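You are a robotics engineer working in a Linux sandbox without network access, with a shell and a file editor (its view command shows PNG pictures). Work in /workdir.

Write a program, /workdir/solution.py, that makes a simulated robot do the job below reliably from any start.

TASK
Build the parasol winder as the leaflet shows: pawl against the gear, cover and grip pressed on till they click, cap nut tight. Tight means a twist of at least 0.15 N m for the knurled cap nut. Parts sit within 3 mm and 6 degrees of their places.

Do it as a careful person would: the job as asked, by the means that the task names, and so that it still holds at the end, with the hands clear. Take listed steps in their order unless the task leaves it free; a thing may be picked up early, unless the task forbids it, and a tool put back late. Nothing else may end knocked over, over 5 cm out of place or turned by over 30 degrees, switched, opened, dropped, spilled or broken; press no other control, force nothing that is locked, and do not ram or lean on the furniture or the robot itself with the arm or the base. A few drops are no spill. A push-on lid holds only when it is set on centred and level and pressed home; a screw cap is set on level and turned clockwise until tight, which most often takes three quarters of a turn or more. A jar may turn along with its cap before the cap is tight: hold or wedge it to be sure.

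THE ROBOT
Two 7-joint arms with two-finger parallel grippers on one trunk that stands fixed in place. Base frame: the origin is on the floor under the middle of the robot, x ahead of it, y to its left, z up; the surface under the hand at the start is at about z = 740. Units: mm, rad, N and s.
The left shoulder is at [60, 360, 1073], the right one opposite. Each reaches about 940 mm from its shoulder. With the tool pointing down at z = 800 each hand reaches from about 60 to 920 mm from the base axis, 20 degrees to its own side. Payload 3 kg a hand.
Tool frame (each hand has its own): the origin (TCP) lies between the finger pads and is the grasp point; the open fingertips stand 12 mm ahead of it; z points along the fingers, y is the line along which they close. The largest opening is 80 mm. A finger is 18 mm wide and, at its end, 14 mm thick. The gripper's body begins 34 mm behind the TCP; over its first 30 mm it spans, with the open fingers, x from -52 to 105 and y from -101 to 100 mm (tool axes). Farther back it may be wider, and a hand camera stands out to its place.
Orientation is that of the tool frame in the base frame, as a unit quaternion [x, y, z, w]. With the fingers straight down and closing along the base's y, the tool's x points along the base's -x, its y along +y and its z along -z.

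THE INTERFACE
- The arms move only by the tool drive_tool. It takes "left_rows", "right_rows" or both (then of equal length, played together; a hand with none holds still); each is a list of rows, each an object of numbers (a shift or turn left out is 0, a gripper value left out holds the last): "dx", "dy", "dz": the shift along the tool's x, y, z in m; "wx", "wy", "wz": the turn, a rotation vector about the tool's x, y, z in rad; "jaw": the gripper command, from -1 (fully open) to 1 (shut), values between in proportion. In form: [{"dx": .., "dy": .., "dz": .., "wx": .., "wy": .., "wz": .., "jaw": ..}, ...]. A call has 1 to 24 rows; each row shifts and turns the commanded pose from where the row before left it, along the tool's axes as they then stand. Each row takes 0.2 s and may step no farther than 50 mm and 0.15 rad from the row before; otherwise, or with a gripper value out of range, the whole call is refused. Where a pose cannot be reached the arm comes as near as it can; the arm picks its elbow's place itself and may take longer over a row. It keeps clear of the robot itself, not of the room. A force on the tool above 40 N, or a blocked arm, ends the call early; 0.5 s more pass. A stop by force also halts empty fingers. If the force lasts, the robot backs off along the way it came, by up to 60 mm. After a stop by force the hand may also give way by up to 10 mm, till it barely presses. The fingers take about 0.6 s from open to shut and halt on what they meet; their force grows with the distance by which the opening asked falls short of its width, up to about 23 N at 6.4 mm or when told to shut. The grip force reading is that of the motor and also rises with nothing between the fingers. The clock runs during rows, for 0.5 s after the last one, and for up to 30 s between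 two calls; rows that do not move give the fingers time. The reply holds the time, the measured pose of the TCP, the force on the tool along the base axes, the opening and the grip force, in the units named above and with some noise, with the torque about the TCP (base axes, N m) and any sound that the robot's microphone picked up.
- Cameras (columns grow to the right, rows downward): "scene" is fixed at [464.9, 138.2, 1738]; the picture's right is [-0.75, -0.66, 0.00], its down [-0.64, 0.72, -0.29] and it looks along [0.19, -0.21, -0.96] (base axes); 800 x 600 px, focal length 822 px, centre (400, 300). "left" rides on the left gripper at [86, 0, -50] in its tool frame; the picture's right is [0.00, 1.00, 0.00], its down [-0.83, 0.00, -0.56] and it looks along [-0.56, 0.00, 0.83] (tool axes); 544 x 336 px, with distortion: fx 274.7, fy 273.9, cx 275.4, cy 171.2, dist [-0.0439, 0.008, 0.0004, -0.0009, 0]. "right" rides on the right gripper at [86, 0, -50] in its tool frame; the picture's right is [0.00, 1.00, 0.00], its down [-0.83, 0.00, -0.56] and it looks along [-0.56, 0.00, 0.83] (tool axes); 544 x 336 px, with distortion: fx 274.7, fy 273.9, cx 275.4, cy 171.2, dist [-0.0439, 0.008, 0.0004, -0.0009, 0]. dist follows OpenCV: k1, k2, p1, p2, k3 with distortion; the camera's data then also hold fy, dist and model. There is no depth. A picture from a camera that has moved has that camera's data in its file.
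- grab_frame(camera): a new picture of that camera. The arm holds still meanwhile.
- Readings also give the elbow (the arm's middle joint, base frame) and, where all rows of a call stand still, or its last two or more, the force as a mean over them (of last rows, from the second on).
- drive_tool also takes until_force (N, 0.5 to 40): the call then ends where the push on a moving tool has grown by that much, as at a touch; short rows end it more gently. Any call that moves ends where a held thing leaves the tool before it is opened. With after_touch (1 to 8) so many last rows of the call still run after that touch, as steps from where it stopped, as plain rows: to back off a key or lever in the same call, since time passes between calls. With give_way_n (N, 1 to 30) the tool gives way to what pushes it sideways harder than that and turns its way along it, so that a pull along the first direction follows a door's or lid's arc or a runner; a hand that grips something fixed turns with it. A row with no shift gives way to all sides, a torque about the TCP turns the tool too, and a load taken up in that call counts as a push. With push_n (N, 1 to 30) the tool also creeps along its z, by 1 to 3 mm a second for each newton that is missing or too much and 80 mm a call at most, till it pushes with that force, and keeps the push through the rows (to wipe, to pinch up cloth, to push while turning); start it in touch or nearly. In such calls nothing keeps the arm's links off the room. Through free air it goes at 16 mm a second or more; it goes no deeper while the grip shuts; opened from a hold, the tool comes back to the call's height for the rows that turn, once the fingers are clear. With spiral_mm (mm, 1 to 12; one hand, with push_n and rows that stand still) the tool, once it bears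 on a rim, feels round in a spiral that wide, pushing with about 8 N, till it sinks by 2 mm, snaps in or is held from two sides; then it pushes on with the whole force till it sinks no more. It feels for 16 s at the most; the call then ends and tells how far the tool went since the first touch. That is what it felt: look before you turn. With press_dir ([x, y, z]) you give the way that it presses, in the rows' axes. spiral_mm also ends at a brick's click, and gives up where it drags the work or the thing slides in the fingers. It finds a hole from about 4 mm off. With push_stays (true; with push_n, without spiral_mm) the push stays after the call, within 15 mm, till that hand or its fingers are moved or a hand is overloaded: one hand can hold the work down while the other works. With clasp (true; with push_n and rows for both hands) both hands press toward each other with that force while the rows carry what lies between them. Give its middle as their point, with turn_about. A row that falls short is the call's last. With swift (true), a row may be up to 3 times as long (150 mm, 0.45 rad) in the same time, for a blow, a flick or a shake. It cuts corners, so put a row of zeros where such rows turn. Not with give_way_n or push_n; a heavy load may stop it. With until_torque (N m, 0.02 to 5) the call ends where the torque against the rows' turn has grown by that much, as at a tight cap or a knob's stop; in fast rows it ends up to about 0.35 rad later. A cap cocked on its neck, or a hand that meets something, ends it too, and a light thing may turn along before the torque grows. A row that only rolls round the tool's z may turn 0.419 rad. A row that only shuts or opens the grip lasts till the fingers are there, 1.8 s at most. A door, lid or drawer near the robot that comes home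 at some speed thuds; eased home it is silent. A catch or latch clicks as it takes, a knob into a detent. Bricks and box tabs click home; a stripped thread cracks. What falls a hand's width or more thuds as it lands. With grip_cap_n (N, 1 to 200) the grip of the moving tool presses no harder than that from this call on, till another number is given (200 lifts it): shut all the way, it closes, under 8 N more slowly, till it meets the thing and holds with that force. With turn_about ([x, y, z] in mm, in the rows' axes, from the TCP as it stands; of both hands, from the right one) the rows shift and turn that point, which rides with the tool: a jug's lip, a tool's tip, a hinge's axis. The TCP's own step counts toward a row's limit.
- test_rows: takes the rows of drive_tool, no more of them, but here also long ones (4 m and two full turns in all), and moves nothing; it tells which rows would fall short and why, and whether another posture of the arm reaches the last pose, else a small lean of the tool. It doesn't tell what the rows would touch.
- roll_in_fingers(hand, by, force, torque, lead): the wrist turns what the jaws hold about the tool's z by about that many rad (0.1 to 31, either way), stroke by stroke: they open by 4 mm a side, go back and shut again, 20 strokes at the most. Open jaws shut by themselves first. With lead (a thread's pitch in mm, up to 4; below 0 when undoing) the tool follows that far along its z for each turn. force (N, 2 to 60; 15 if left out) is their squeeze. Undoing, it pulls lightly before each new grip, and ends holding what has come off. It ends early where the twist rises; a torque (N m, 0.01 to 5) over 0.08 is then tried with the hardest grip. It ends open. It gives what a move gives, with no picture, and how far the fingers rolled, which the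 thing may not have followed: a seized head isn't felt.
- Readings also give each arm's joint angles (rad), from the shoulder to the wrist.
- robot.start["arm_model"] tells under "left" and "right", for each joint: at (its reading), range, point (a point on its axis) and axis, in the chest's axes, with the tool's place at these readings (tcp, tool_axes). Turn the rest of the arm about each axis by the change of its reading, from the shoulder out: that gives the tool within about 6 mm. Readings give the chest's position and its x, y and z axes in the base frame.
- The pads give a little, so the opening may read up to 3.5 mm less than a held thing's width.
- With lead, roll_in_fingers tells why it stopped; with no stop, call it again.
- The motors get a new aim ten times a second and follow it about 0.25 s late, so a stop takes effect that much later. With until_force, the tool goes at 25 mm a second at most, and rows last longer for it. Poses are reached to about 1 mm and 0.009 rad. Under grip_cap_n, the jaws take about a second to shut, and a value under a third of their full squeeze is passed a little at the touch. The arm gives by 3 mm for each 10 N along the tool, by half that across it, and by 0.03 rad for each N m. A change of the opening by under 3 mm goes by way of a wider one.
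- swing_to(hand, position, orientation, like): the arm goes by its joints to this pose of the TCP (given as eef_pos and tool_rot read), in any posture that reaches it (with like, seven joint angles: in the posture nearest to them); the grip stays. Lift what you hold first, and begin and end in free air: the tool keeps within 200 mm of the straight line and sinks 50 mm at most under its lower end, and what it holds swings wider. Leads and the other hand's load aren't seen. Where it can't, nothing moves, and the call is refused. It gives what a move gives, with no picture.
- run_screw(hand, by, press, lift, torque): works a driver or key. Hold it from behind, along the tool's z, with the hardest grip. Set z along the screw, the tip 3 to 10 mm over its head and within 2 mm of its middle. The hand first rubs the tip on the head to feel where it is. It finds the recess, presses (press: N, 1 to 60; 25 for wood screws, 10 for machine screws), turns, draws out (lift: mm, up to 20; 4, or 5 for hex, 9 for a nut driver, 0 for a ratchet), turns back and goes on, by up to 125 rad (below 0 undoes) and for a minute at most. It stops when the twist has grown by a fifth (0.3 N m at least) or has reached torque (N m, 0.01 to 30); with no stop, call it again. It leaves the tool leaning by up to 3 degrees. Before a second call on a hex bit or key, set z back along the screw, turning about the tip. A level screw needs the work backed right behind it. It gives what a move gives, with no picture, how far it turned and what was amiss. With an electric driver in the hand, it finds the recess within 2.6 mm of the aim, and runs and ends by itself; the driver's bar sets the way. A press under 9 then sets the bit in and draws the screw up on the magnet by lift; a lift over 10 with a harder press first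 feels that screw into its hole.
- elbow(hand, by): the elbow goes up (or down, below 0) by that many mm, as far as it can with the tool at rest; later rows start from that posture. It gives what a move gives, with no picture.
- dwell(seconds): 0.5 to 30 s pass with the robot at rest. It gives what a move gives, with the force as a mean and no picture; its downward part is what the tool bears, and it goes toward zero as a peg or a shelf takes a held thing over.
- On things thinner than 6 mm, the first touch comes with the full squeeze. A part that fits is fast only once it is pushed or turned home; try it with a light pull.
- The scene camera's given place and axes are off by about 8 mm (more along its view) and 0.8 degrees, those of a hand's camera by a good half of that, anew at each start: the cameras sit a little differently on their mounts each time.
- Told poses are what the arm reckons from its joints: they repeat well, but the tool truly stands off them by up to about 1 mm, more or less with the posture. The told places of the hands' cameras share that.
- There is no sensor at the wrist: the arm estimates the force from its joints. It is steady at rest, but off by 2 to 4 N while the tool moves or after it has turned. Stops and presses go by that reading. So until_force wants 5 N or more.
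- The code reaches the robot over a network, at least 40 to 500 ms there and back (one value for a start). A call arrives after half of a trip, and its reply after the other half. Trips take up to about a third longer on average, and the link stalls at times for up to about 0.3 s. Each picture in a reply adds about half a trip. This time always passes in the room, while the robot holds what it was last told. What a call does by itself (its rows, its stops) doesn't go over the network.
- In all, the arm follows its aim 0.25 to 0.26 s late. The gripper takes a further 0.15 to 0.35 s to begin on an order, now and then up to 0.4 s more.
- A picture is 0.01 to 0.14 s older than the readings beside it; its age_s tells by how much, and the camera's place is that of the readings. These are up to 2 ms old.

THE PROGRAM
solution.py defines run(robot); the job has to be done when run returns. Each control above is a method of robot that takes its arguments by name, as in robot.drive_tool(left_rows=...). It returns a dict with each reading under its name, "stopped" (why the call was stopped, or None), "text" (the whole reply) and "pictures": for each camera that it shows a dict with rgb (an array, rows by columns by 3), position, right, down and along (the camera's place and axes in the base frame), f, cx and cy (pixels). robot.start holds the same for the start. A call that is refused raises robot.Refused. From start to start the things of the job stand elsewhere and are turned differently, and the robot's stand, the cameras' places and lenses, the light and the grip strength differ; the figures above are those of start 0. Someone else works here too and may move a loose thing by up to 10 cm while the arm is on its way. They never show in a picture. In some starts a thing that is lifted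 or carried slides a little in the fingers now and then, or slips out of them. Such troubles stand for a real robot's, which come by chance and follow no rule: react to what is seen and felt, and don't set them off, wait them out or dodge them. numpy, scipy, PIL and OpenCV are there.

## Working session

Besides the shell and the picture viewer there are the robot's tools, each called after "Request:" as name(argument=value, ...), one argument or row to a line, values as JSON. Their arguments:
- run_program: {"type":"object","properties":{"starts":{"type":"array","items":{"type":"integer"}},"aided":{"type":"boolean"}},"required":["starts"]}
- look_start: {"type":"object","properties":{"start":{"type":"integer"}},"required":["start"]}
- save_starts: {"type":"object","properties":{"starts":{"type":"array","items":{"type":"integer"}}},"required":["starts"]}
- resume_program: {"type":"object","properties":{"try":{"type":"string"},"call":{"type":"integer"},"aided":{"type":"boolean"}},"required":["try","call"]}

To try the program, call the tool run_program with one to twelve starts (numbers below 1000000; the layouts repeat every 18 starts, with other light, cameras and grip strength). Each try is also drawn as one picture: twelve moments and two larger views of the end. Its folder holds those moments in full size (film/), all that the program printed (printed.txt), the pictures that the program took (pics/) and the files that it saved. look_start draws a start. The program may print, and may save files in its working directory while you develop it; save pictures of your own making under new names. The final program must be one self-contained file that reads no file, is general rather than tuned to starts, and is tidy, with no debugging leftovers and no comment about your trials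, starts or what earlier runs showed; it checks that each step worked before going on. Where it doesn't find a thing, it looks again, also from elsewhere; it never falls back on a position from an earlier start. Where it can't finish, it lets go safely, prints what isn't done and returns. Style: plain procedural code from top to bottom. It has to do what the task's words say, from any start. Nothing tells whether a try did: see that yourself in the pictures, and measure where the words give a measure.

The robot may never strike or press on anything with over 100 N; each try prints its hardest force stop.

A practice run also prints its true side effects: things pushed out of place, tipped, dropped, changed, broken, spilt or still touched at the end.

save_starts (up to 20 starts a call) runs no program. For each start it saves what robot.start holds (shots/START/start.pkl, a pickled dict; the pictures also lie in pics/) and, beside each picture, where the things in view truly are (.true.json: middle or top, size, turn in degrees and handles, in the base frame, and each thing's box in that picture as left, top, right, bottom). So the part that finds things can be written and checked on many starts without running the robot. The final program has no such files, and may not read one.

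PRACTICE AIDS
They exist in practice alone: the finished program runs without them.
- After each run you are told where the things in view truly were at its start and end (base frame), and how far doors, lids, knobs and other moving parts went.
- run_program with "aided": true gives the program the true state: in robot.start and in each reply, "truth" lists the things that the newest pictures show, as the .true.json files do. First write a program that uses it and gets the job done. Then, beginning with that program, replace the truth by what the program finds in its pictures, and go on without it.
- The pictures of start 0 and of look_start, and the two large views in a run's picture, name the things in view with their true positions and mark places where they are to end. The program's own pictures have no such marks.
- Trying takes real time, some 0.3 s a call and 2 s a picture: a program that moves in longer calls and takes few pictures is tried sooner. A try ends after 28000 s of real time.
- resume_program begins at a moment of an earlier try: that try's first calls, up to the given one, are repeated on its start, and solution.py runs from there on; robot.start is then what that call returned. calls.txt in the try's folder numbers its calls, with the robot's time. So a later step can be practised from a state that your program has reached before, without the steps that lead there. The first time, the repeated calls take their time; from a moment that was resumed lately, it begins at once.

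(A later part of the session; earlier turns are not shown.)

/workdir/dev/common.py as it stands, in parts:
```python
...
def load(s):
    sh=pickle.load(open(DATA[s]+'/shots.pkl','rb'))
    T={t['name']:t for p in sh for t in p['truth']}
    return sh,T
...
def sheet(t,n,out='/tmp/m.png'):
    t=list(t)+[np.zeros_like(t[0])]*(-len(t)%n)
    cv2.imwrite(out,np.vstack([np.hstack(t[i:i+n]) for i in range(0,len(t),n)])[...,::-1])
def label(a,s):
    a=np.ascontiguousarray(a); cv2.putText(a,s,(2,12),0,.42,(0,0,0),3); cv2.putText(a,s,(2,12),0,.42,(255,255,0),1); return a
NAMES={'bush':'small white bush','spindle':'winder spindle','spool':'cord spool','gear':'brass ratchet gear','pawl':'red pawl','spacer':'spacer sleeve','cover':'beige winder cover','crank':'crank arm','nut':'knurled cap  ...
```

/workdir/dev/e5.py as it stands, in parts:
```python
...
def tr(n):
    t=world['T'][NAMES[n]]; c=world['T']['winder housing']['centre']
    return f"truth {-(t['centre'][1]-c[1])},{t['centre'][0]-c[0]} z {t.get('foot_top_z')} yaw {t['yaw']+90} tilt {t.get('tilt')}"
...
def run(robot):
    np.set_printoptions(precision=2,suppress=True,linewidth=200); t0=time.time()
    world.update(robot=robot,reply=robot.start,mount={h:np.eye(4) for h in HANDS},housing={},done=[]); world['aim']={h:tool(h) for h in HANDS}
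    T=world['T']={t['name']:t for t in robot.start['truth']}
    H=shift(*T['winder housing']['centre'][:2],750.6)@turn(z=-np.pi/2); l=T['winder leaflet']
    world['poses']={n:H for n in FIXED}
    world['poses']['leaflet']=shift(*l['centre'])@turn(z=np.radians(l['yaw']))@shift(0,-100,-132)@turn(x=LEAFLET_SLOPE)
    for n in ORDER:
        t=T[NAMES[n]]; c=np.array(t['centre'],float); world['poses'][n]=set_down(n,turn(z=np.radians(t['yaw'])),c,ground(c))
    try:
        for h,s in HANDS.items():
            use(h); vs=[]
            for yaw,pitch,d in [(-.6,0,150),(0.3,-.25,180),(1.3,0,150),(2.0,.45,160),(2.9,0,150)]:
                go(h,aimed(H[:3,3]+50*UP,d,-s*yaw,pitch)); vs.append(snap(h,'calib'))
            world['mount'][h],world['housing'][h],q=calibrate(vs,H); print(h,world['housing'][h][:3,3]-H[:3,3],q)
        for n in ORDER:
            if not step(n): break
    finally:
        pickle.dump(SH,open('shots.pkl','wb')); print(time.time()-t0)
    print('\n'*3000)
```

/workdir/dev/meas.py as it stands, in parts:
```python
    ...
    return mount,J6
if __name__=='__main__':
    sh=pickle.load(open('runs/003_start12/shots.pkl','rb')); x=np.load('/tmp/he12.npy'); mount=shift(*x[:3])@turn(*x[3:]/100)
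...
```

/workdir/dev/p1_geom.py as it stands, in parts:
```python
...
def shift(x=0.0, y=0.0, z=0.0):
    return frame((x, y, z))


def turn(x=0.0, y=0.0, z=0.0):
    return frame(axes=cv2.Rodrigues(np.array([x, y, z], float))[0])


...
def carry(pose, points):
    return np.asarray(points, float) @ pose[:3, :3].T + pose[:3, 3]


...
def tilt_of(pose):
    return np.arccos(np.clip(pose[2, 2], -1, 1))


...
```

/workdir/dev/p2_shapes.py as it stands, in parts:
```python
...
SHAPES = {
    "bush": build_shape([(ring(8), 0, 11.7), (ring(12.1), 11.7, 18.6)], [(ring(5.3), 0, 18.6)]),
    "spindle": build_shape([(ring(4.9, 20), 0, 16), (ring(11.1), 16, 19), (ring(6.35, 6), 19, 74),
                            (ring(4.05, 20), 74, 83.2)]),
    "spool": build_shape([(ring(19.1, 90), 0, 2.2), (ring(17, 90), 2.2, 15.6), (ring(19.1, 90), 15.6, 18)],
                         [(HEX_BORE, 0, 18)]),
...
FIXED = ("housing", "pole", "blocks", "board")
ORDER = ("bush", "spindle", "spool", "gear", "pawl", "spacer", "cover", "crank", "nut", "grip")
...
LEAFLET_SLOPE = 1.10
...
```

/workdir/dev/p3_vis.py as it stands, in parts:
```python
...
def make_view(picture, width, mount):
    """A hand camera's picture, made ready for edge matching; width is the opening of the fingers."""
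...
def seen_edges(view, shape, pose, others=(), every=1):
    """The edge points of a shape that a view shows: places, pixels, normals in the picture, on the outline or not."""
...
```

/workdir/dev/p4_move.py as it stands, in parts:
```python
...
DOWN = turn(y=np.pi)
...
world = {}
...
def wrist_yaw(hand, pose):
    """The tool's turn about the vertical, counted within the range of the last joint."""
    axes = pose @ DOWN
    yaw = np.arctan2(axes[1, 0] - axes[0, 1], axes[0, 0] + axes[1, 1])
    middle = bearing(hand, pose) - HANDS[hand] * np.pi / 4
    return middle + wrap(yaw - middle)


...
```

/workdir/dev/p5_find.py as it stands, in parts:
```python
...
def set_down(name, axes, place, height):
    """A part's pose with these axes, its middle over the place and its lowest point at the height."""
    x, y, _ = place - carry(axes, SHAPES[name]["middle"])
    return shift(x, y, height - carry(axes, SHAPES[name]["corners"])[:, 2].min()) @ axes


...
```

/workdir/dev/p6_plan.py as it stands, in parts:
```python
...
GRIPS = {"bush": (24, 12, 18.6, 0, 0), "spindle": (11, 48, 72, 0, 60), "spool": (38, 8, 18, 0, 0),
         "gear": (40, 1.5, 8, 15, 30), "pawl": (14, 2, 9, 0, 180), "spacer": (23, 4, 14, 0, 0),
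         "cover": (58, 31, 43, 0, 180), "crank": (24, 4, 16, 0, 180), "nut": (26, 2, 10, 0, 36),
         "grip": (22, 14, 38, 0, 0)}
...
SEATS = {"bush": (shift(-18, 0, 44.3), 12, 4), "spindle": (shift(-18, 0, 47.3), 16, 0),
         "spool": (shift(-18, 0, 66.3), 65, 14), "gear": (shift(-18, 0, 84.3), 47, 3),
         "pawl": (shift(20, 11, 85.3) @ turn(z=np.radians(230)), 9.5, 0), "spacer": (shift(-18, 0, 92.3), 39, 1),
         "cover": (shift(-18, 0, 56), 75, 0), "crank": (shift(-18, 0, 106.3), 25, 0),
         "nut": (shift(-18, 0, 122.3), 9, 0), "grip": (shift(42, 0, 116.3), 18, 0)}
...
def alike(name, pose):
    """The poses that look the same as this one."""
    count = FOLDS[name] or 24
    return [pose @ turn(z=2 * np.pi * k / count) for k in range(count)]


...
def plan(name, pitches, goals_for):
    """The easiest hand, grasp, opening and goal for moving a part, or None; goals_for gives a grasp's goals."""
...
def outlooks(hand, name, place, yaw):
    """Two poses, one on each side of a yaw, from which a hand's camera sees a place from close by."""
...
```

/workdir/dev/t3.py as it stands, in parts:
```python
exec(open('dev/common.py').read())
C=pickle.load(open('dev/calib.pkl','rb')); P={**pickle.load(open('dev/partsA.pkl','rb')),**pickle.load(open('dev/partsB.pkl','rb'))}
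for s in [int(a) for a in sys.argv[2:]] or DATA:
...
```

```bash
cd /workdir; cut -c1-420 runs/008_start16/printed.txt | grep -v '^$' | grep -v -e 'at grasp' -e ' aim ' | sed 's/  */ /g'
```

```text
left [-0.61 0.92 0.33] 0.33901050612505623
right [-0.12 1.16 1.32] 0.4071440027877058
 located bush 0.69 [722.81 -3.75 751.59] [-0.01 0.05 -1.83] -0.3285725585807313
bush right pick yaw 155.40650641688944 place yaw 82.08887565821398 open 38
 grasp miss [ 0.05 -0.3 -0.01] [-0.05 -0.3 0.12]
 shut [-25.77 112.92 -0.22] yaw 88.2 lean [0.07 0.34] F [3.1 1.4 4.1] w 22.6 None ["right joints allow a turn about the tool's z of: [4.363, -1.745]"]
 shut tight [ 0.2 0.19 -0.11] [ 0.03 -0.16 -0.13] loose [0.35 0.25 0.27] [ 0.77 0.78 -0.15] prior [-0.03 -0.39 -0.11] [-0.07 -0.29 0.12]
 hover tight [ 0.23 0.16 -0.16] [-0.02 -0.23 -0.17] loose [ 1.02 -0.17 0.71] [ 0.3 0.68 -0.12]
 hover [-18.23 0.32 62.62] yaw 14.9 lean [-0.31 -0.12] F [1.3 0.8 2.2] w 22.6 None []
 truth -19.0,0.0 z [814.0, 833.0] yaw 123.0 tilt 0
 housing seen [-0.12 -0.16 -0.1 ] yaw -0.1 lean [-0.02 0.01] 0.5484106279442093
 above [-18.7 -0.71 59.42] yaw 14.8 lean [ 0.19 -0.12] F [0.8 1.5 1.8] w 22.6 None ["right joints allow a turn about the tool's z of: [3.491, -3.316]"]
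 down [-18.9 -0.32 48.62] yaw 14.8 lean [ 0.19 -0.12] F [-0.6 -1. 1.6] w 22.6 None ["right joints allow a turn about the tool's z of: [3.491, -3.316]"]
 truth -18.0,0.0 z [800.0, 819.0] yaw 123.0 tilt 1
 open [-18.6 -0.31 48.62] yaw 14.8 lean [ 0.19 -0.12] F [-0.8 -0.6 0.5] w 30.6 None ["right joints allow a turn about the tool's z of: [3.491, -3.316]"]
 CHECK bush [-18.18 -0. 44.91] yaw 15.2 lean [ 0.59 -0.76] 0.66 truth -18.0,0.0 z [796.0, 815.0] yaw 123.0 tilt 0
 located spindle 0.5 [ 604.74 -335.53 741.41] [ 0.01 -0.05 1.82] 0.08798511558700284
spindle right pick yaw 61.81508796065546 place yaw 89.8499131254774 open 25
 grasp miss [-0.13 -0.17 -0.19] [-0.26 0.17 -0.03]
 shut [306.69 -4.44 -10.32] yaw 92.0 lean [-0.02 0.26] F [-0.6 -1.6 0. ] w 10.6 None ["right joints allow a turn about the tool's z of: [3.84, -3.316]"]
 shut tight [ 0.47 -0.38 -1.2 ] [-0.07 -0.31 -1.28] loose [-0.77 -2.31 1.19] [-0.23 -0.06 0.18] prior [ 0.11 -0.01 -0.19] [ 0.02 -0.31 -0.03]
 hover tight [ 0.36 -0.32 -1.22] [-0.01 -0.21 0.16] loose [-0.84 -2.39 1.39] [-0.23 0.07 0.3 ]
 hover [-18.4 0.88 69.47] yaw 120.1 lean [ 0.34 -0.59] F [ 0. -0.2 0.2] w 10.6 None []
 truth -18.0,0.0 z [821.0, 905.0] yaw 0.0 tilt 1
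 housing seen [ 0.24 0.01 -0.09] yaw -0.0 lean [-0.01 -0.01] 0.6778981079818341
 under [-18.06 -0.39 62.98]
 above [-17.1 -0.68 65.96] yaw 120.1 lean [-0.11 0.03] F [0.9 1.3 0.3] w 10.6 None ["right joints allow a turn about the tool's z of: [3.665, -3.142]"]
 down [-17.99 -0.77 46.76] yaw 120.1 lean [-0.03 0.11] F [-1.4 -1.4 0. ] w 10.6 stopped in row 11 (right hand): the force on the tool changed by as much as was asked; the commanded pose now lies on the row's line, as far along as the tool got ["right joints allow a turn about the tool's z of: [3.665, -3.142]", "stopped in row 11 (right hand): the force on the tool changed by as much as was asked; the commanded
 truth -17.0,-1.0 z [798.0, 883.0] yaw 0.0 tilt 0
 open [-17.4 -0.98 46.66] yaw 120.1 lean [-0.11 0.03] F [-0.8 -2.4 -0.7] w 17.6 None ["right joints allow a turn about the tool's z of: [3.665, -3.142]"]
 CHECK spindle [-17.37 -0.2 47.64] yaw 120.7 lean [ 0.23 -0.37] 0.51 truth -17.0,-1.0 z [798.0, 882.0] yaw 0.0 tilt 0
 located spool 0.48 [529.22 234. 750.98] [ 0.08 0.1 11.56] 0.05218144711795958
spool left pick yaw -47.76727936072481 place yaw -89.19455134693445 open 52
 grasp miss [-0.34 0.42 -0.02] [ 0.18 -0.21 0.13]
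 shut [-263.17 -79.13 0.17] yaw 101.3 lean [-0.21 0.09] F [-0.9 2.2 -0.4] w 36.6 None ["left joints allow a turn about the tool's z of: [3.84, -3.491]"]
 shut tight [-0.08 0.37 -0.1 ] [ 0.28 0. -0.09] loose [-0.45 0.65 1.27] [-1.84 -1.61 0.1 ] prior [-0.42 0.17 -0.12] [ 0.27 -0.04 0.13]
 hover tight [-0.36 0.17 -0.1 ] [ 0.27 -0.05 -0.13] loose [ 0.77 -1.79 -0.19] [-2.38 -2.13 0.16]
 hover [-17.87 0.42 138.67] yaw 59.7 lean [ 0.37 -0.18] F [0.1 0.3 0.6] w 36.6 None []
 truth -18.0,0.0 z [889.0, 908.0] yaw -60.0 tilt 1
 housing seen [ 0.83 0.03 -0.44] yaw -0.0 lean [ 0.01 -0. ] 0.5025008915481401
 under [-17.13 -0.79 121.62]
 above [-16.13 -0.54 133.72] yaw 59.8 lean [ 0.38 -0.1 ] F [-2.3 0.6 -0.5] w 36.6 None ["left joints allow a turn about the tool's z of: [3.142, -2.967]"]
 down [-16.3 -0.57 79.81] yaw 59.8 lean [-0.19 -0.02] F [ 1.4 -1.4 -2.1] w 36.6 None ["left joints allow a turn about the tool's z of: [3.316, -3.491]"]
 truth -16.0,-1.0 z [831.0, 850.0] yaw -60.0 tilt 0
 open [-16.3 -0.57 79.81] yaw 59.8 lean [-0.19 -0.02] F [ 0.6 -1.8 -1.9] w 44.6 None ["left joints allow a turn about the tool's z of: [3.316, -3.491]"]
 CHECK spool [-17.12 0.06 67.79] yaw 58.1 lean [-1.57 -1.82] 0.45 truth -18.0,0.0 z [818.0, 836.0] yaw -60.0 tilt 0
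 CHECK spindle [-18.14 -0.36 47.5 ] yaw 121.1 lean [0.33 0.15] 0.37 truth -18.0,-1.0 z [798.0, 882.0] yaw 0.0 tilt 0
 located gear 0.61 [ 371.67 -131.45 740.88] [-0.07 0.01 42.45] -0.4414517329686305
gear right pick yaw 87.45162309453755 place yaw 74.84991312547744 open 54
 grasp miss [ 0.16 -0.14 0.08] [-0.02 -0.06 -0.12]
 shut [ 103.28 -237.81 -11.02] yaw 132.7 lean [-0. 0.] F [-0.8 -1. -1. ] w 37.6 None ["right joints allow a turn about the tool's z of: [3.84, -3.665]"]
 shut tight [ 0.08 -0.14 -0.36] [ 0.22 -0.02 0.58] loose [-0.87 -1.2 0.58] [-0.11 0.6 0.23] prior [-0.06 0.13 -0.02] [-0.06 0.03 -0.12]
 hover tight [ 0.08 -0.1 -0.42] [-0.03 0.03 0.37] loose [-0.86 -1.32 0.59] [-0.78 0.46 0.06]
 hover [-17.99 0.06 137.56] yaw 120.4 lean [-0.02 0.17] F [-1.2 -1.7 -2.1] w 37.6 None []
 truth -18.0,-1.0 z [889.0, 897.0] yaw 60.0 tilt 0
 housing seen [ 0.14 -0.26 -0.37] yaw 0.0 lean [-0. -0.] 0.6529208279449426
 under [-17.76 -0.36 121.5 ]
 above [-17.82 -0.4 134.03] yaw 120.0 lean [-0.01 -0.3 ] F [-1.9 -1.4 -2.2] w 37.6 None ["right joints allow a turn about the tool's z of: [2.793, -3.491]"]
 down [-17.82 -0.5 85.43] yaw 120.0 lean [-0.01 -0.3 ] F [ 0. -0.7 -1.3] w 37.6 None ["right joints allow a turn about the tool's z of: [3.316, -3.491]"]
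 truth -16.0,0.0 z [837.0, 845.0] yaw 59.0 tilt 0
 open [-17.72 -0.5 85.53] yaw 120.0 lean [-0.01 -0.3 ] F [ 0.1 -0.9 -0.3] w 46.6 None ["right joints allow a turn about the tool's z of: [3.316, -3.491]"]
 CHECK gear [-16.61 -0.98 85.07] yaw 119.6 lean [0.18 0.78] 0.48 truth -17.0,-1.0 z [836.0, 844.0] yaw 59.0 tilt 0
 CHECK spindle [-17.19 -1.19 47.51] yaw 120.5 lean [0.12 0.29] 0.48 truth -17.0,0.0 z [798.0, 882.0] yaw -1.0 tilt 0
 located pawl 0.66 [ 670.73 -246.81 752.23] [ -0.04 -0.03 -150.25] 0.31051659118270436
pawl right pick yaw 29.74759607496087 place yaw -40.1500868745226 open 28
 grasp miss [-0.09 0.64 -0.27] [-0.12 -0.07 -0.16]
 shut [217.07 61.18 0.58] yaw -59.9 lean [0.11 0.03] F [-0.1 -0.2 -1.6] w 12.8 None ["right joints allow a turn about the tool's z of: [2.967, -4.014]"]
 shut tight [ 0.2 0.21 -1.57] [ 0.1 -0.01 -2.04] loose [ 2.09 0.07 -0.22] [-0.63 1.08 -1.48] prior [ 0.16 0.76 -0.27] [ 0.12 -0.07 -0.16]
 hover tight [ 0.17 0.28 -1.52] [ 0.1 -0.05 -1.28] loose [-1.51 0.43 -2.27] [ 0.79 3.53 -2.3 ]
 hover [20.02 11.53 99.66] yaw -131.5 lean [-0.01 0.21] F [-0.3 -2.3 -5.3] w 12.8 None []
 truth 12.0,4.0 z [852.0, 861.0] yaw 228.0 tilt 2
 housing seen [-0.4 0.02 -0.36] yaw -0.1 lean [-0.01 0. ] 0.4406614387113231
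 above [19.56 11.17 97.53] yaw -130.4 lean [-0.06 -0.02] F [-0.2 -1.8 -3.8] w 12.8 None ["right joints allow a turn about the tool's z of: [1.396, -5.411]"]
 down [19.36 11.07 93.93] yaw -130.4 lean [-0.06 -0.02] F [0.1 0.1 0.9] w 12.8 stopped in row 5 (right hand): the force on the tool changed by as much as was asked; the commanded pose now lies on the row's line, as far along as the tool got ["right joints allow a turn about the tool's z of: [1.396, -5.411]", "stopped in row 5 (right hand): the force on the tool changed by as much as was asked; the commanded pose n
 spiral [21.14 13.05 83.73] yaw -130.4 lean [-0.02 0.09] F [0.6 1.3 1.7] w 12.8 stopped in row 3 (right hand): it sank and bears again, or is held from two sides; the commanded pose is now the measured one ["right joints allow a turn about the tool's z of: [1.396, -5.411]", 'the right tool went since the first touch: [1.5, -1.9, -9.8]', 'stopped in row 3 (right hand): it sank and bears again, or is held from two 
 turned [21.52 13.5 85.73] yaw -143.2 lean [0.06 0.19] F [ 0.3 1.2 -0.4] w 12.8 None ["right joints allow a turn about the tool's z of: [1.222, -5.585]"]
 truth 14.0,7.0 z [837.0, 847.0] yaw 216.0 tilt 1
 open [20.92 13.82 85.83] yaw -143.7 lean [0.06 0.19] F [-0.4 1. -0.1] w 20.8 None ["right joints allow a turn about the tool's z of: [1.222, -5.585]"]
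 CHECK pawl [19.3 11.81 84.12] yaw -127.2 lean [0.35 0.41] 0.34 truth 13.0,7.0 z [836.0, 845.0] yaw 216.0 tilt 0
 CHECK spindle [-18.86 -0.56 47.32] yaw 122.3 lean [0.1 0.58] 0.46 truth -18.0,0.0 z [798.0, 882.0] yaw 1.0 tilt 0
 located spacer 0.49 [532.19 301.83 739.7 ] [-0.01 -0.03 -0.46] -0.6256639083836717
spacer left pick yaw -75.07739473010147 place yaw -89.49108700071417 open 37
 grasp miss [-0.26 0.05 -0.6 ] [-0.04 -0.07 -0.03]
 shut [-330.83 -76.22 -10.63] yaw 89.4 lean [-0.07 -0.09] F [ 1.1 -0.9 -2.4] w 21.6 None ["left joints allow a turn about the tool's z of: [3.316, -4.014]"]
 shut tight [-0.51 0.18 -0.9 ] [ 0.06 0.06 -0.02] loose [ 1.13 -2.67 -3.23] [ 1.1 0.15 -0.17] prior [-0.23 0.25 -0.6 ] [ 0.06 0.06 -0.03]
 hover tight [ 0.46 0.45 -1.07] [ 0.07 0.06 -0.03] loose [ 1.68 -3.14 -2.94] [-1.86 -0.31 -0.07]
 hover [-17.82 0.69 136.7 ] yaw 75.0 lean [0.17 0.12] F [ 1.1 -1.3 -0.6] w 21.6 None []
 truth -18.0,-1.0 z [888.0, 903.0] yaw -18.0 tilt 0
 housing seen [ 0.75 0.04 -0.25] yaw -0.0 lean [ 0.01 -0. ] 0.5531542269663676
 under [-18.78 0.42 121.28]
 above [-18.29 0.31 134.36] yaw 75.0 lean [0.24 0.27] F [-1.4 -1.5 -1.1] w 21.6 None ["left joints allow a turn about the tool's z of: [3.142, -3.491]"]
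 down [-18.08 1.11 92.46] yaw 75.0 lean [0.24 0.27] F [ 2.7 -0.1 -0.9] w 21.6 None ["left joints allow a turn about the tool's z of: [3.142, -3.491]"]
 truth -18.0,0.0 z [845.0, 859.0] yaw -18.0 tilt 0
 open [-18.04 1.06 92.66] yaw 75.1 lean [ 0.08 -0.22] F [ 2.9 -1. -0.4] w 29.6 None ["left joints allow a turn about the tool's z of: [3.142, -3.491]"]
 CHECK spacer [-17.45 0.25 92.78] yaw 74.7 lean [-1.29 -1.41] 0.54 truth -18.0,0.0 z [844.0, 858.0] yaw -18.0 tilt 0
 CHECK spindle [-18.52 -1.79 47.12] yaw 120.0 lean [0.28 1.48] 0.33 truth -18.0,0.0 z [798.0, 882.0] yaw 1.0 tilt 0
 located cover 0.36 [676.84 195.27 750.63] [ 0.11 0.03 -59.44] -0.2940216761675174
cover left pick yaw -59.44482343081744 place yaw -89.8717947772225 open 72
 grasp miss [-0.23 -0.05 -0.49] [-0.08 -0.12 0.04]
 shut [-224.02 68.23 0.26] yaw 30.4 lean [ 0.04 -0.16] F [0.5 0.8 0.2] w 57.6 None ["left joints allow a turn about the tool's z of: [3.491, -3.316]"]
 shut tight [-0.29 -0.27 -0.33] [-0.07 0. -0.27] loose [-0.58 -0.44 -0.17] [-0.26 -0.13 -0.29] prior [-0.29 -0.15 -0.55] [-0.08 0.12 0.04]
 hover tight [-0.24 -0.42 0.06] [-0.1 0.08 0.09] loose [-0.09 -0.48 0.05] [-0.21 0. 0.09]
 hover [-18.18 0.16 137.35] yaw 0.3 lean [0.16 0.34] F [ 4.3 1.9 -0.3] w 57.6 None []
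 truth -0.0,0.0 z [888.0, 931.0] yaw 0.0 tilt 0
 housing seen [0.3 0.08 0.29] yaw 0.0 lean [-0. 0.] 0.2581993192529656
 under [-18.16 0.13 121.1 ]
 above [-18.04 0.24 134.02] yaw -0.2 lean [ 0.23 -0.14] F [ 3.1 0.3 -0.9] w 57.6 None ["left joints allow a turn about the tool's z of: [3.142, -3.142]"]
 down [-18. 1.38 60.44] yaw -0.2 lean [ 0.31 -0.06] F [-0.5 -1.5 0.6] w 57.6 stopped in row 16 (left hand): the force on the tool changed by as much as was asked; the commanded pose now lies on the row's line, as far along as the tool got ["left joints allow a turn about the tool's z of: [3.142, -3.491]", "stopped in row 16 (left hand): the force on the tool changed by as much as was asked; the commanded pos
 spiral [-19.51 0.05 55.52] yaw -0.2 lean [-0.18 0.11] F [-0.4 0.3 -2.1] w 57.6 stopped in row 3 (left hand): it sank and bears again, or is held from two sides; the commanded pose is now the measured one ["left joints allow a turn about the tool's z of: [3.142, -3.491]", 'the left tool went since the first touch: [-1.1, 2.1, -4.6]', 'heard: snap', 'stopped in row 3 (left hand): it sank and bears again, or is
 truth -0.0,0.0 z [807.0, 850.0] yaw 0.0 tilt 0
 open [-19.61 0.05 55.52] yaw -0.2 lean [-0.18 0.11] F [-0.5 -0.9 -1.4] w 64.6 None ["left joints allow a turn about the tool's z of: [3.142, -3.491]"]
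 CHECK cover [-18.16 0.19 55.86] yaw -0.1 lean [ 0.12 -0.48] 0.61 truth -0.0,0.0 z [807.0, 850.0] yaw 0.0 tilt 0
 CHECK spindle [-17.71 -2.27 47.28] yaw 119.4 lean [-0.21 1.76] 0.3 truth -18.0,0.0 z [798.0, 882.0] yaw 1.0 tilt 0
 located crank 0.61 [ 775. -172.71 751.58] [ -0.04 -0.08 -146.85] -0.33703719442951297
crank right pick yaw 33.15637959532941 place yaw 89.84991312547743 open 32.03024044144048
 grasp miss [ 0.04 -0.19 -0.53] [ 0.04 -0.04 0.11]
 shut [143.72 165.53 0.25] yaw -56.8 lean [-0.05 -0.03] F [1. 1.1 2.8] w 22.8 None ["right joints allow a turn about the tool's z of: [2.967, -3.84]"]
 shut tight [-0.05 1.06 -0.22] [-0.66 0.2 -1.76] loose [-1.34 1.15 -0.42] [-0.33 0.73 -1.78] prior [-0.12 -0.25 -0.58] [-0.01 -0.04 0.12]
 hover tight [-0.12 0.86 -0.46] [-0.52 0.13 -1.43] loose [-2.09 1.11 -0.88] [ 0.1 1.03 -1.63]
 hover [-17.86 0.73 138.08] yaw -1.5 lean [-0.05 0.56] F [0.1 1.6 3.3] w 22.8 None []
 truth 10.0,1.0 z [889.0, 918.0] yaw 1.0 tilt 0
 housing seen [-0. 1.6 0.52] yaw 0.1 lean [-0. -0.] 0.6167491070254753
 under [-17.98 -0.01 121.25]
 above [-17.99 1.24 135.03] yaw -0.1 lean [-0.16 -0.09] F [0.2 1. 4.4] w 22.8 None ["right joints allow a turn about the tool's z of: [3.491, -3.142]"]
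 down [-18.72 1.72 107.43] yaw -0.1 lean [-0.08 -0.01] F [ 0.7 0.4 -0.4] w 22.8 stopped in row 16 (right hand): the force on the tool changed by as much as was asked; the commanded pose now lies on the row's line, as far along as the tool got ["right joints allow a turn about the tool's z of: [3.665, -3.142]", "stopped in row 16 (right hand): the force on the tool changed by as much as was asked; the commanded 
 truth 10.0,2.0 z [858.0, 887.0] yaw 3.0 tilt 1
 open [-18.82 1.77 107.43] yaw 0.4 lean [-0.09 0.07] F [ 1.6 0.4 -0.6] w 30.8 None ["right joints allow a turn about the tool's z of: [3.665, -3.142]"]
 CHECK crank [-18.16 0.6 106.82] yaw 2.3 lean [ 2.44 -0.23] 0.56 truth 11.0,2.0 z [855.0, 887.0] yaw 2.0 tilt 3
 CHECK spindle [-18.16 -1.07 46.8 ] yaw 116.9 lean [0.12 1.28] 0.37 truth -18.0,1.0 z [798.0, 882.0] yaw 2.0 tilt 0
 located nut 0.61 [ 637.69 -165.59 752.15] [ 0.03 0. -3.4 ] 0.23309651451586433
nut right pick yaw 104.60124780941409 place yaw 89.84991312547743 open 34.748237230862856
 grasp miss [-0.76 -0.63 -0.05] [-0.14 -0.16 0.06]
 shut [135.75 28.43 0.38] yaw 86.7 lean [0.14 0.18] F [0.5 1.9 0.1] w 24.6 None ["right joints allow a turn about the tool's z of: [4.189, -2.793]"]
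 shut tight [ 0.53 -0.76 -0.87] [ 0.03 -0.17 -0.53] loose [ 0.73 -1.2 -0.55] [ 0.2 -0.44 -0.66] prior [-0.21 -0.94 -0.15] [-0.1 -0.18 0.06]
 hover tight [ 0.46 -0.72 -0.96] [-0.19 -0.24 0.53] loose [ 0.47 -0.72 -0.98] [-0.36 -0.41 0.47]
 hover [-17.79 0.19 137.63] yaw 72.4 lean [-0.33 -0.58] F [ 2. 0.7 -0.1] w 24.6 None []
 truth -18.0,0.0 z [889.0, 905.0] yaw 107.0 tilt 1
 housing seen [ 0.11 0.11 -0.23] yaw -0.1 lean [-0. 0.] 0.7031531716666598
 under [-18.02 0.38 120.79]
 above [-17.99 0.78 134.28] yaw 71.9 lean [-0.21 -0.01] F [1.6 0.9 0.1] w 24.6 None ["right joints allow a turn about the tool's z of: [2.967, -3.142]"]
 down [-18.31 0.8 130.48] yaw 71.9 lean [-0.13 -0.09] F [ 0.2 -0.5 0.5] w 24.6 stopped in row 5 (right hand): the force on the tool changed by as much as was asked; the commanded pose now lies on the row's line, as far along as the tool got ["right joints allow a turn about the tool's z of: [2.967, -3.142]", "stopped in row 5 (right hand): the force on the tool changed by as much as was asked; the commanded po
 roll [-16.95 -0.97 130.98] yaw -76.2 lean [-0.47 0.43] F [-1.5 -1.5 -5.1] w 38.8 None ['fingers rolled: 12.008', 'strokes: 5']
 truth -18.0,-1.0 z [881.0, 897.0] yaw 138.0 tilt 0 truth -21.0,28.0 z [855.0, 887.0] yaw 94.0 tilt 3
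 roll [-17.17 0.18 131.98] yaw -44.3 lean [ 0.11 -0.01] F [-2. 0.3 -4.7] w 38.8 None ['fingers rolled: 12.008', 'strokes: 5']
 truth -18.0,-1.0 z [881.0, 897.0] yaw 169.0 tilt 0 truth -45.0,7.0 z [855.0, 887.0] yaw 164.0 tilt 3
 roll [-17.92 -0.9 132.79] yaw -12.3 lean [ 0.41 -0.24] F [-1.2 -0.7 -1.9] w 38.8 None ['fingers rolled: 12.008', 'strokes: 5']
 truth -18.0,-1.0 z [881.0, 897.0] yaw 201.0 tilt 0 truth -38.0,-22.0 z [855.0, 887.0] yaw 226.0 tilt 3
 truth -18.0,-1.0 z [881.0, 897.0] yaw 201.0 tilt 0
 open [-17.92 -0.9 132.79] yaw -12.3 lean [ 0.41 -0.24] F [-1.2 -0.5 -2.2] w 32.8 None ["right joints allow a turn about the tool's z of: [2.094, -4.712]"]
 CHECK nut [-18.91 0.57 123.57] yaw 75.9 lean [0.82 0.33] 0.24 truth -18.0,-1.0 z [881.0, 897.0] yaw 201.0 tilt 0
 CHECK spindle [-18.16 -1.07 46.8 ] yaw 116.9 lean [0.12 1.28] 0.0 truth -18.0,-1.0 z [798.0, 882.0] yaw 226.0 tilt 0
487.3445065021515
```

View /workdir/runs/008_start16/film.png

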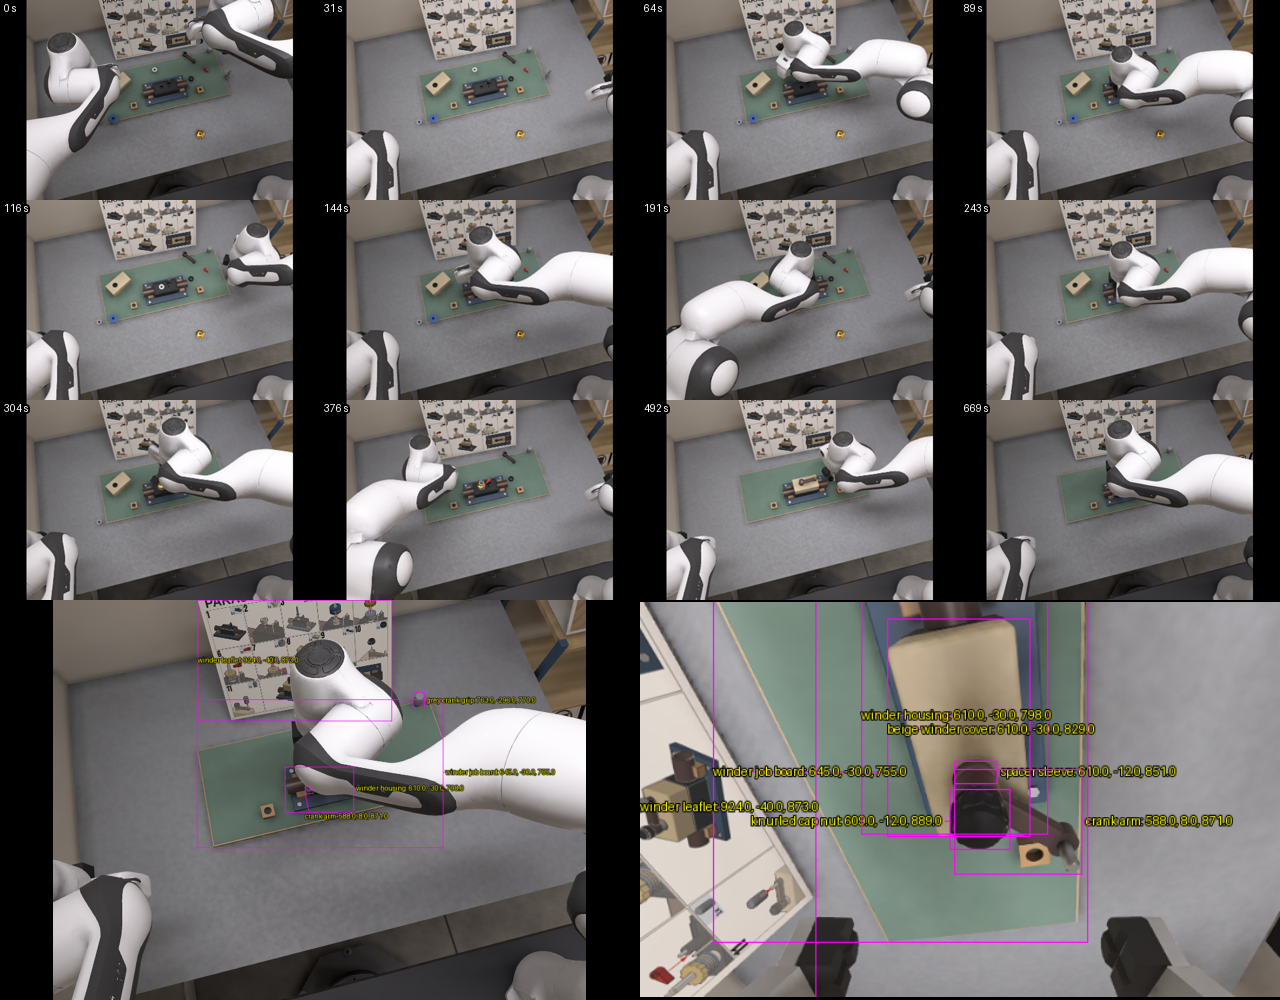

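```bash
cd /workdir; export OMP_NUM_THREADS=1 OPENBLAS_NUM_THREADS=1; cat > /tmp/a.py <<'E'
exec(open('dev/common.py').read())
sh=pickle.load(open('runs/008_start16/shots.pkl','rb')); t=[]
for p in sh:
    if p['tag'].endswith('hover') or p['tag'] in('pawl in','pawl shut'):
        n=p['tag'].split()[0]; v=make_view(p,p['w'],p['mount'])
        a=cv2.resize((255*(np.asarray(p['rgb'])/255.)**.7).astype('u1'),None,fx=2,fy=2,interpolation=cv2.INTER_CUBIC)
        if 'held' in p:
            for q in seen_edges(v,SHAPES[n],v['tool']@p['held'])[1]: cv2.circle(a,(int(q[0]*2+1),int(q[1]*2+1)),1,(0,255,0),-1)
        c,_=cv2.findContours(cv2.resize(v['free'],None,fx=2,fy=2),1,1); cv2.drawContours(a,c,-1,(255,0,0),1)
        t.append(label(a[::-1,::-1][:460,310:760],p['tag']))
sheet(t,4)
E
python3 /tmp/a.py
```

```text
(no output)
```

View /tmp/m.png

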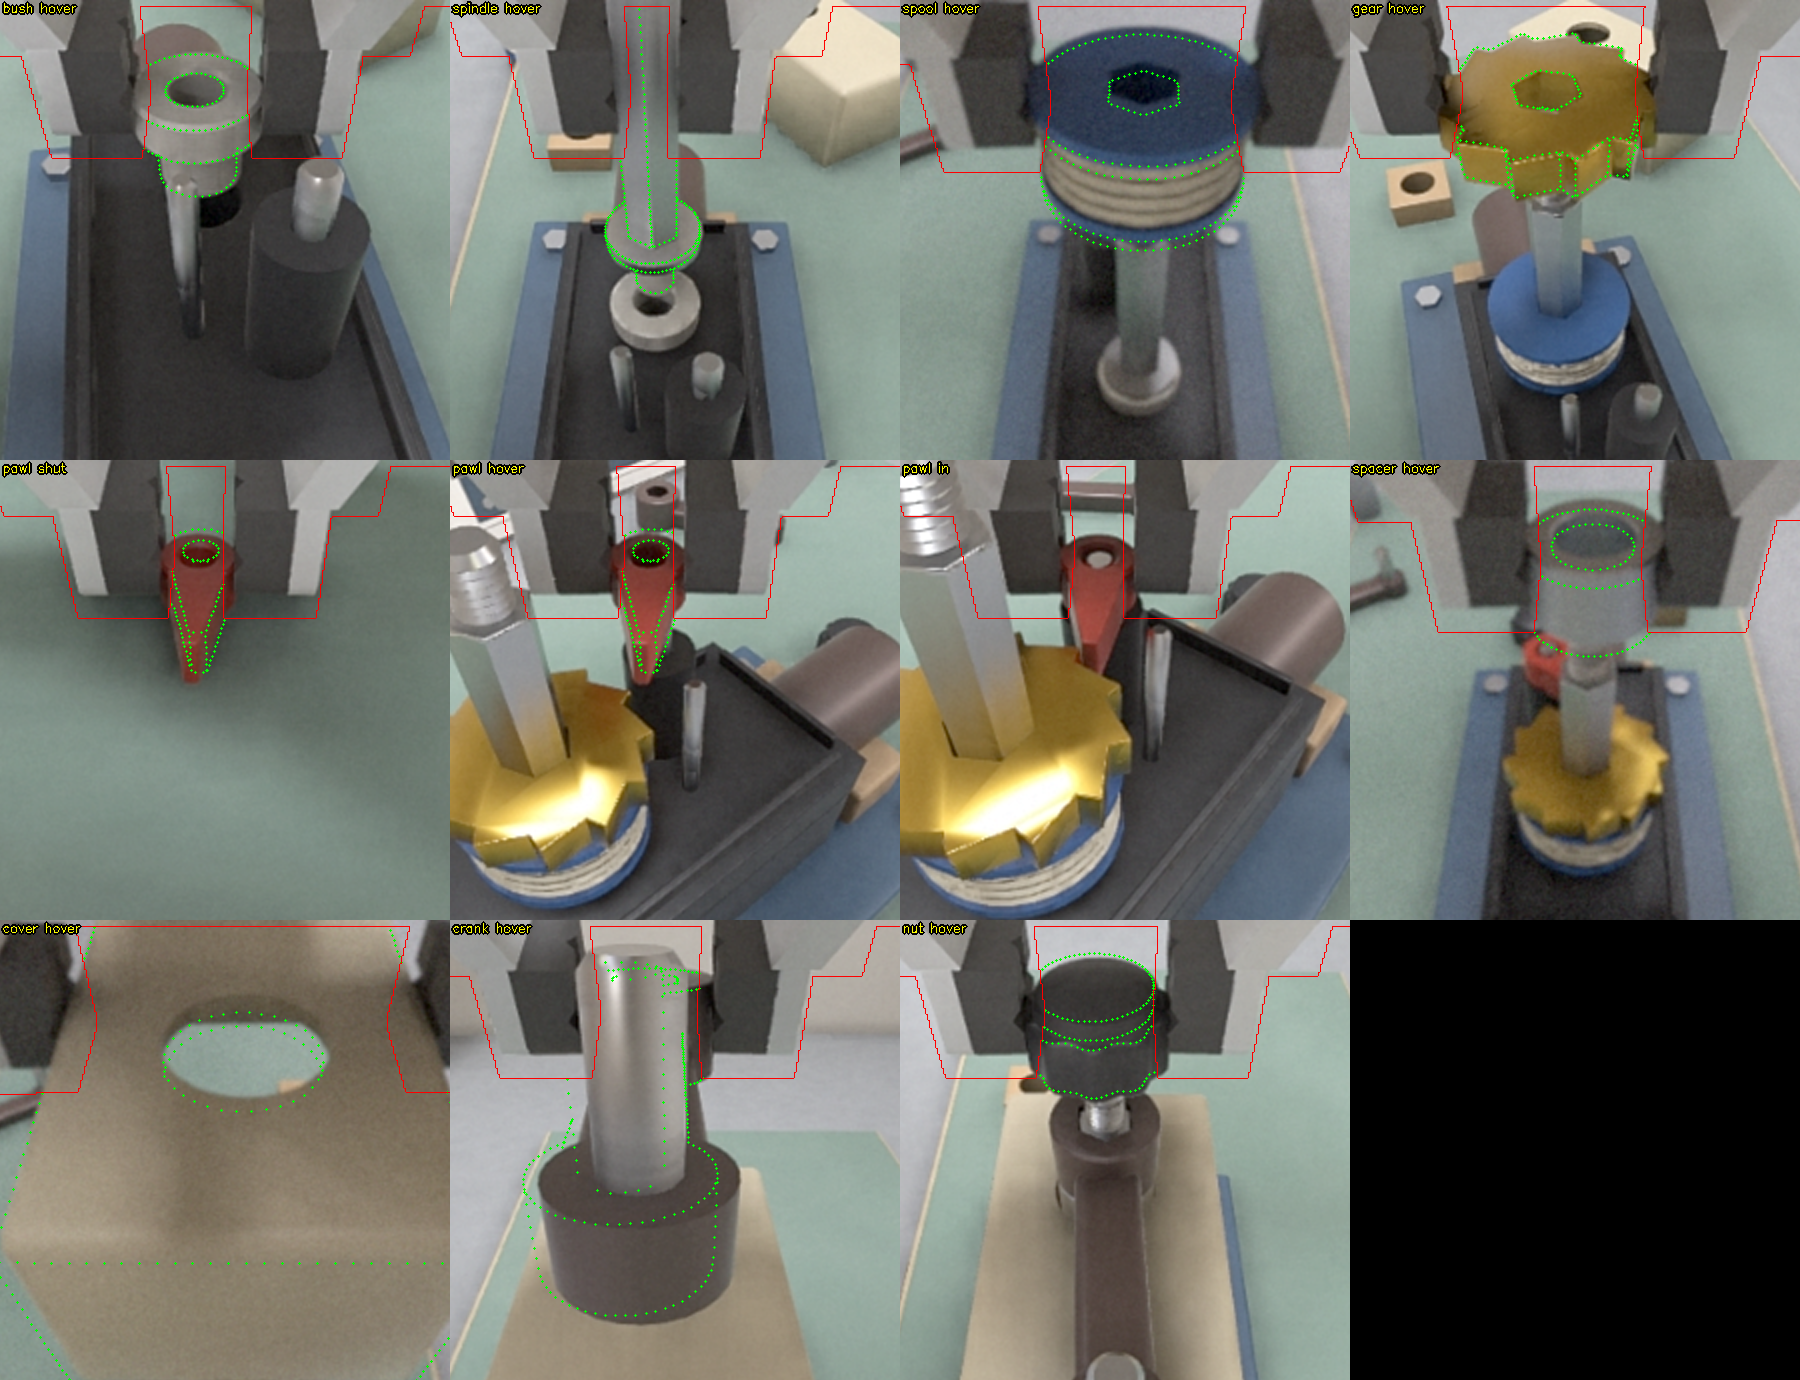

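```bash
cd /workdir; export OMP_NUM_THREADS=1 OPENBLAS_NUM_THREADS=1; 
cat > dev/t4.py <<'E'
exec(open('dev/common.py').read())
P={**pickle.load(open('dev/partsA.pkl','rb')),**pickle.load(open('dev/partsB.pkl','rb'))}
class R: pass
def setup(s):
    T={}
    for f in glob.glob(f'shots/{s}/pics/*.true.json')+glob.glob(f'shots/{s+18}/pics/*.true.json'):
        j=json.load(open(f))
        for t in (j if isinstance(j,list) else [v for v in j.values() if isinstance(v,list) and v and isinstance(v[0],dict)][0] if any(isinstance(v,list) and v and isinstance(v[0],dict) for v in j.values()) else []): T.setdefault(t['name'],t)
    r=R(); r.start=pickle.load(open(f'shots/{s}/start.pkl','rb')); world.update(robot=r,done=[])
    H=shift(*T['winder housing']['centre'][:2],751.3)@turn(z=-np.pi/2); world['poses']={n:H for n in FIXED}
    l=T.get('winder leaflet')
    world['poses']['leaflet']=shift(*l['centre'])@turn(z=np.radians(l['yaw']))@shift(0,-100,-132)@turn(x=LEAFLET_SLOPE) if l else H@shift(0,200,-10)@turn(x=LEAFLET_SLOPE)
    for n in ORDER:
        t=T[NAMES[n]]; c=np.array(t['centre'],float); z=H[2,3]-10.6*(c[2]-SHAPES[n]['middle'][2]<745)
        world['poses'][n]=P[s][n] if s in P else set_down(n,turn(z=np.radians(t['yaw'])),c,z)
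    return H
if __name__=='__main__':
  for s in map(int,sys.argv[1:]):
    H=setup(s); o=[]; t0=time.time()
    for n in ORDER:
        seat,entry,free=SEATS[n]
        pl=plan(n,(0,-.17,.17,-.35,.35),lambda g:alike(n,H@shift(z=free)@seat))
        if pl is None: o.append(f'{n} NONE')
        else:
            h,g,op,goal=pl; Q=world['poses'][n]; k=len(outlooks(h,n,carry(Q,SHAPES[n]['middle']),wrist_yaw(h,Q@g)))
            o.append(f'{n[:3]} {h[0]} p{tilt_of(g@DOWN):.1f} y{np.degrees(wrist_yaw(h,goal@g)):.0f} o{op-GRIPS[n][0]:.0f}'.replace(' p0.0','').replace(' o14','')+(' VIEWS%d'%k if k<2 else ''))
        world['poses'][n]=H@seat
    print(s,' | '.join(o),round(time.time()-t0),flush=True)
E
python3 dev/t4.py 0 1 2 3 4 5 6 7 8 > /tmp/A.txt 2>&1 & python3 dev/t4.py 9 10 11 12 13 14 15 16 17 > /tmp/B.txt 2>&1; wait; cat /tmp/A.txt /tmp/B.txt
```

```text
0 bus r p0.4 y225 | spi r y90 | spo r y90 | gea r y75 | paw r y140 | spa l y-85 | cov l y-90 o8 | crank NONE | nut r y90 | gri r y78 1
1 bus l y-81 | spi l y-90 | spo l y-80 | gea r y75 | paw r y140 | spa l y-93 o13 | cov l y-90 | cra r y90 | nut r y90 o9 | gri r y80 2
2 bus l y-77 | spi l p0.4 y-90 | spo l y-76 | gea r y75 | paw r y140 | spacer NONE | cov l p0.2 y-90 | crank NONE | nut r y90 | gri r y73 3
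3 bus l y-80 | spi r y90 | spo l y-73 | gea r y75 | paw r y140 | spa l y-86 | cov l y-90 o13 | crank NONE | nut r y90 o9 | gri r y88 2
4 bus l y-87 | spi l y-90 | spo l y-61 | gea r y105 o9 | paw r y-40 | spa l y-96 | cov l y-90 | crank NONE | nut r y90 o6 | gri r y85 2
5 bus r y88 | spi r y90 | spo l y-78 | gea r y75 | paw r y-40 | spacer NONE | cov l y-90 o12 | cra r p0.4 y90 o13 | nut r y90 o9 | gri r y84 2
6 bus l y-88 | spi l y-90 | spo l y-72 | gea r y75 | paw r y140 o12 | spa l y-91 | cov l y-90 | cra r y90 | nut r p0.4 y90 | gri r y86 2
7 bus l y-90 | spi r y90 | spo l y-75 | gea r y75 | paw r y140 | spa r y90 | cov l p0.2 y-90 | crank NONE | nut r y90 | gri r y75 2
8 bus r y83 | spi r y90 | spo l y-104 | gea r p0.2 y45 o7 | paw r y140 o11 | spa r y82 o12 | cov l y-90 | cra r y90 | nut r y54 | gri r y80 2
9 bus l y-86 o9 | spi l y-90 | spo r y102 | gea r y75 | paw r y140 | spa l y-89 o10 | cov l y-90 o9 | crank NONE | nut r p0.2 y90 o10 | gri r y91 2
10 bus l p0.2 y-75 o7 | spi l y-90 | spo l y-60 | gea r y75 | paw r y140 | spa l y-90 | cov l y-90 | cra r y90 | nut r y90 | gri r y90 2
11 bus l y-90 | spi r y90 | spo l y-60 | gea r y75 | paw r y-40 | spa l y-90 | cov l y-90 | crank NONE | nut r y90 | gri r y90 2
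12 bus l y-90 | spi r y90 | spo r y60 | gea r y75 | paw r y-40 | spa l y-90 | cov l y-90 | crank NONE | nut r y90 | gri r y75 2
13 bus l y-78 | spi l y-90 | spo l y-54 | gea r y75 | paw r y140 | spacer NONE | cov l y-90 | cra r y90 o13 | nut r y90 | gri r y87 2
14 bus l y-90 | spi l y-90 | spo l y-90 | gea r y75 | paw r y-40 | spa l y-90 | cov l y-90 | cra r y90 o9 | nut r y90 o12 | gri r y90 2
15 bus l y-90 | spi l y-90 | spo r y105 | gea r y75 | paw r y140 | spa l y-90 | cover NONE | cra r y90 o9 | nut r y90 | gri r y75 2
16 bus r y95 | spi r y90 | spo l y-88 | gea r y75 | paw r y-40 | spa l y-93 | cov l y-90 | cra r p0.4 y90 o8 | nut r y90 o9 | gri r y81 2
17 bus r y91 o12 | spi r y90 | spo r y76 | gea r y75 | paw r y-40 | spa l y-90 o10 | cov l y-90 | cra r p0.2 y90 o7 | nut r y90 o11 | gri r y79 2
```

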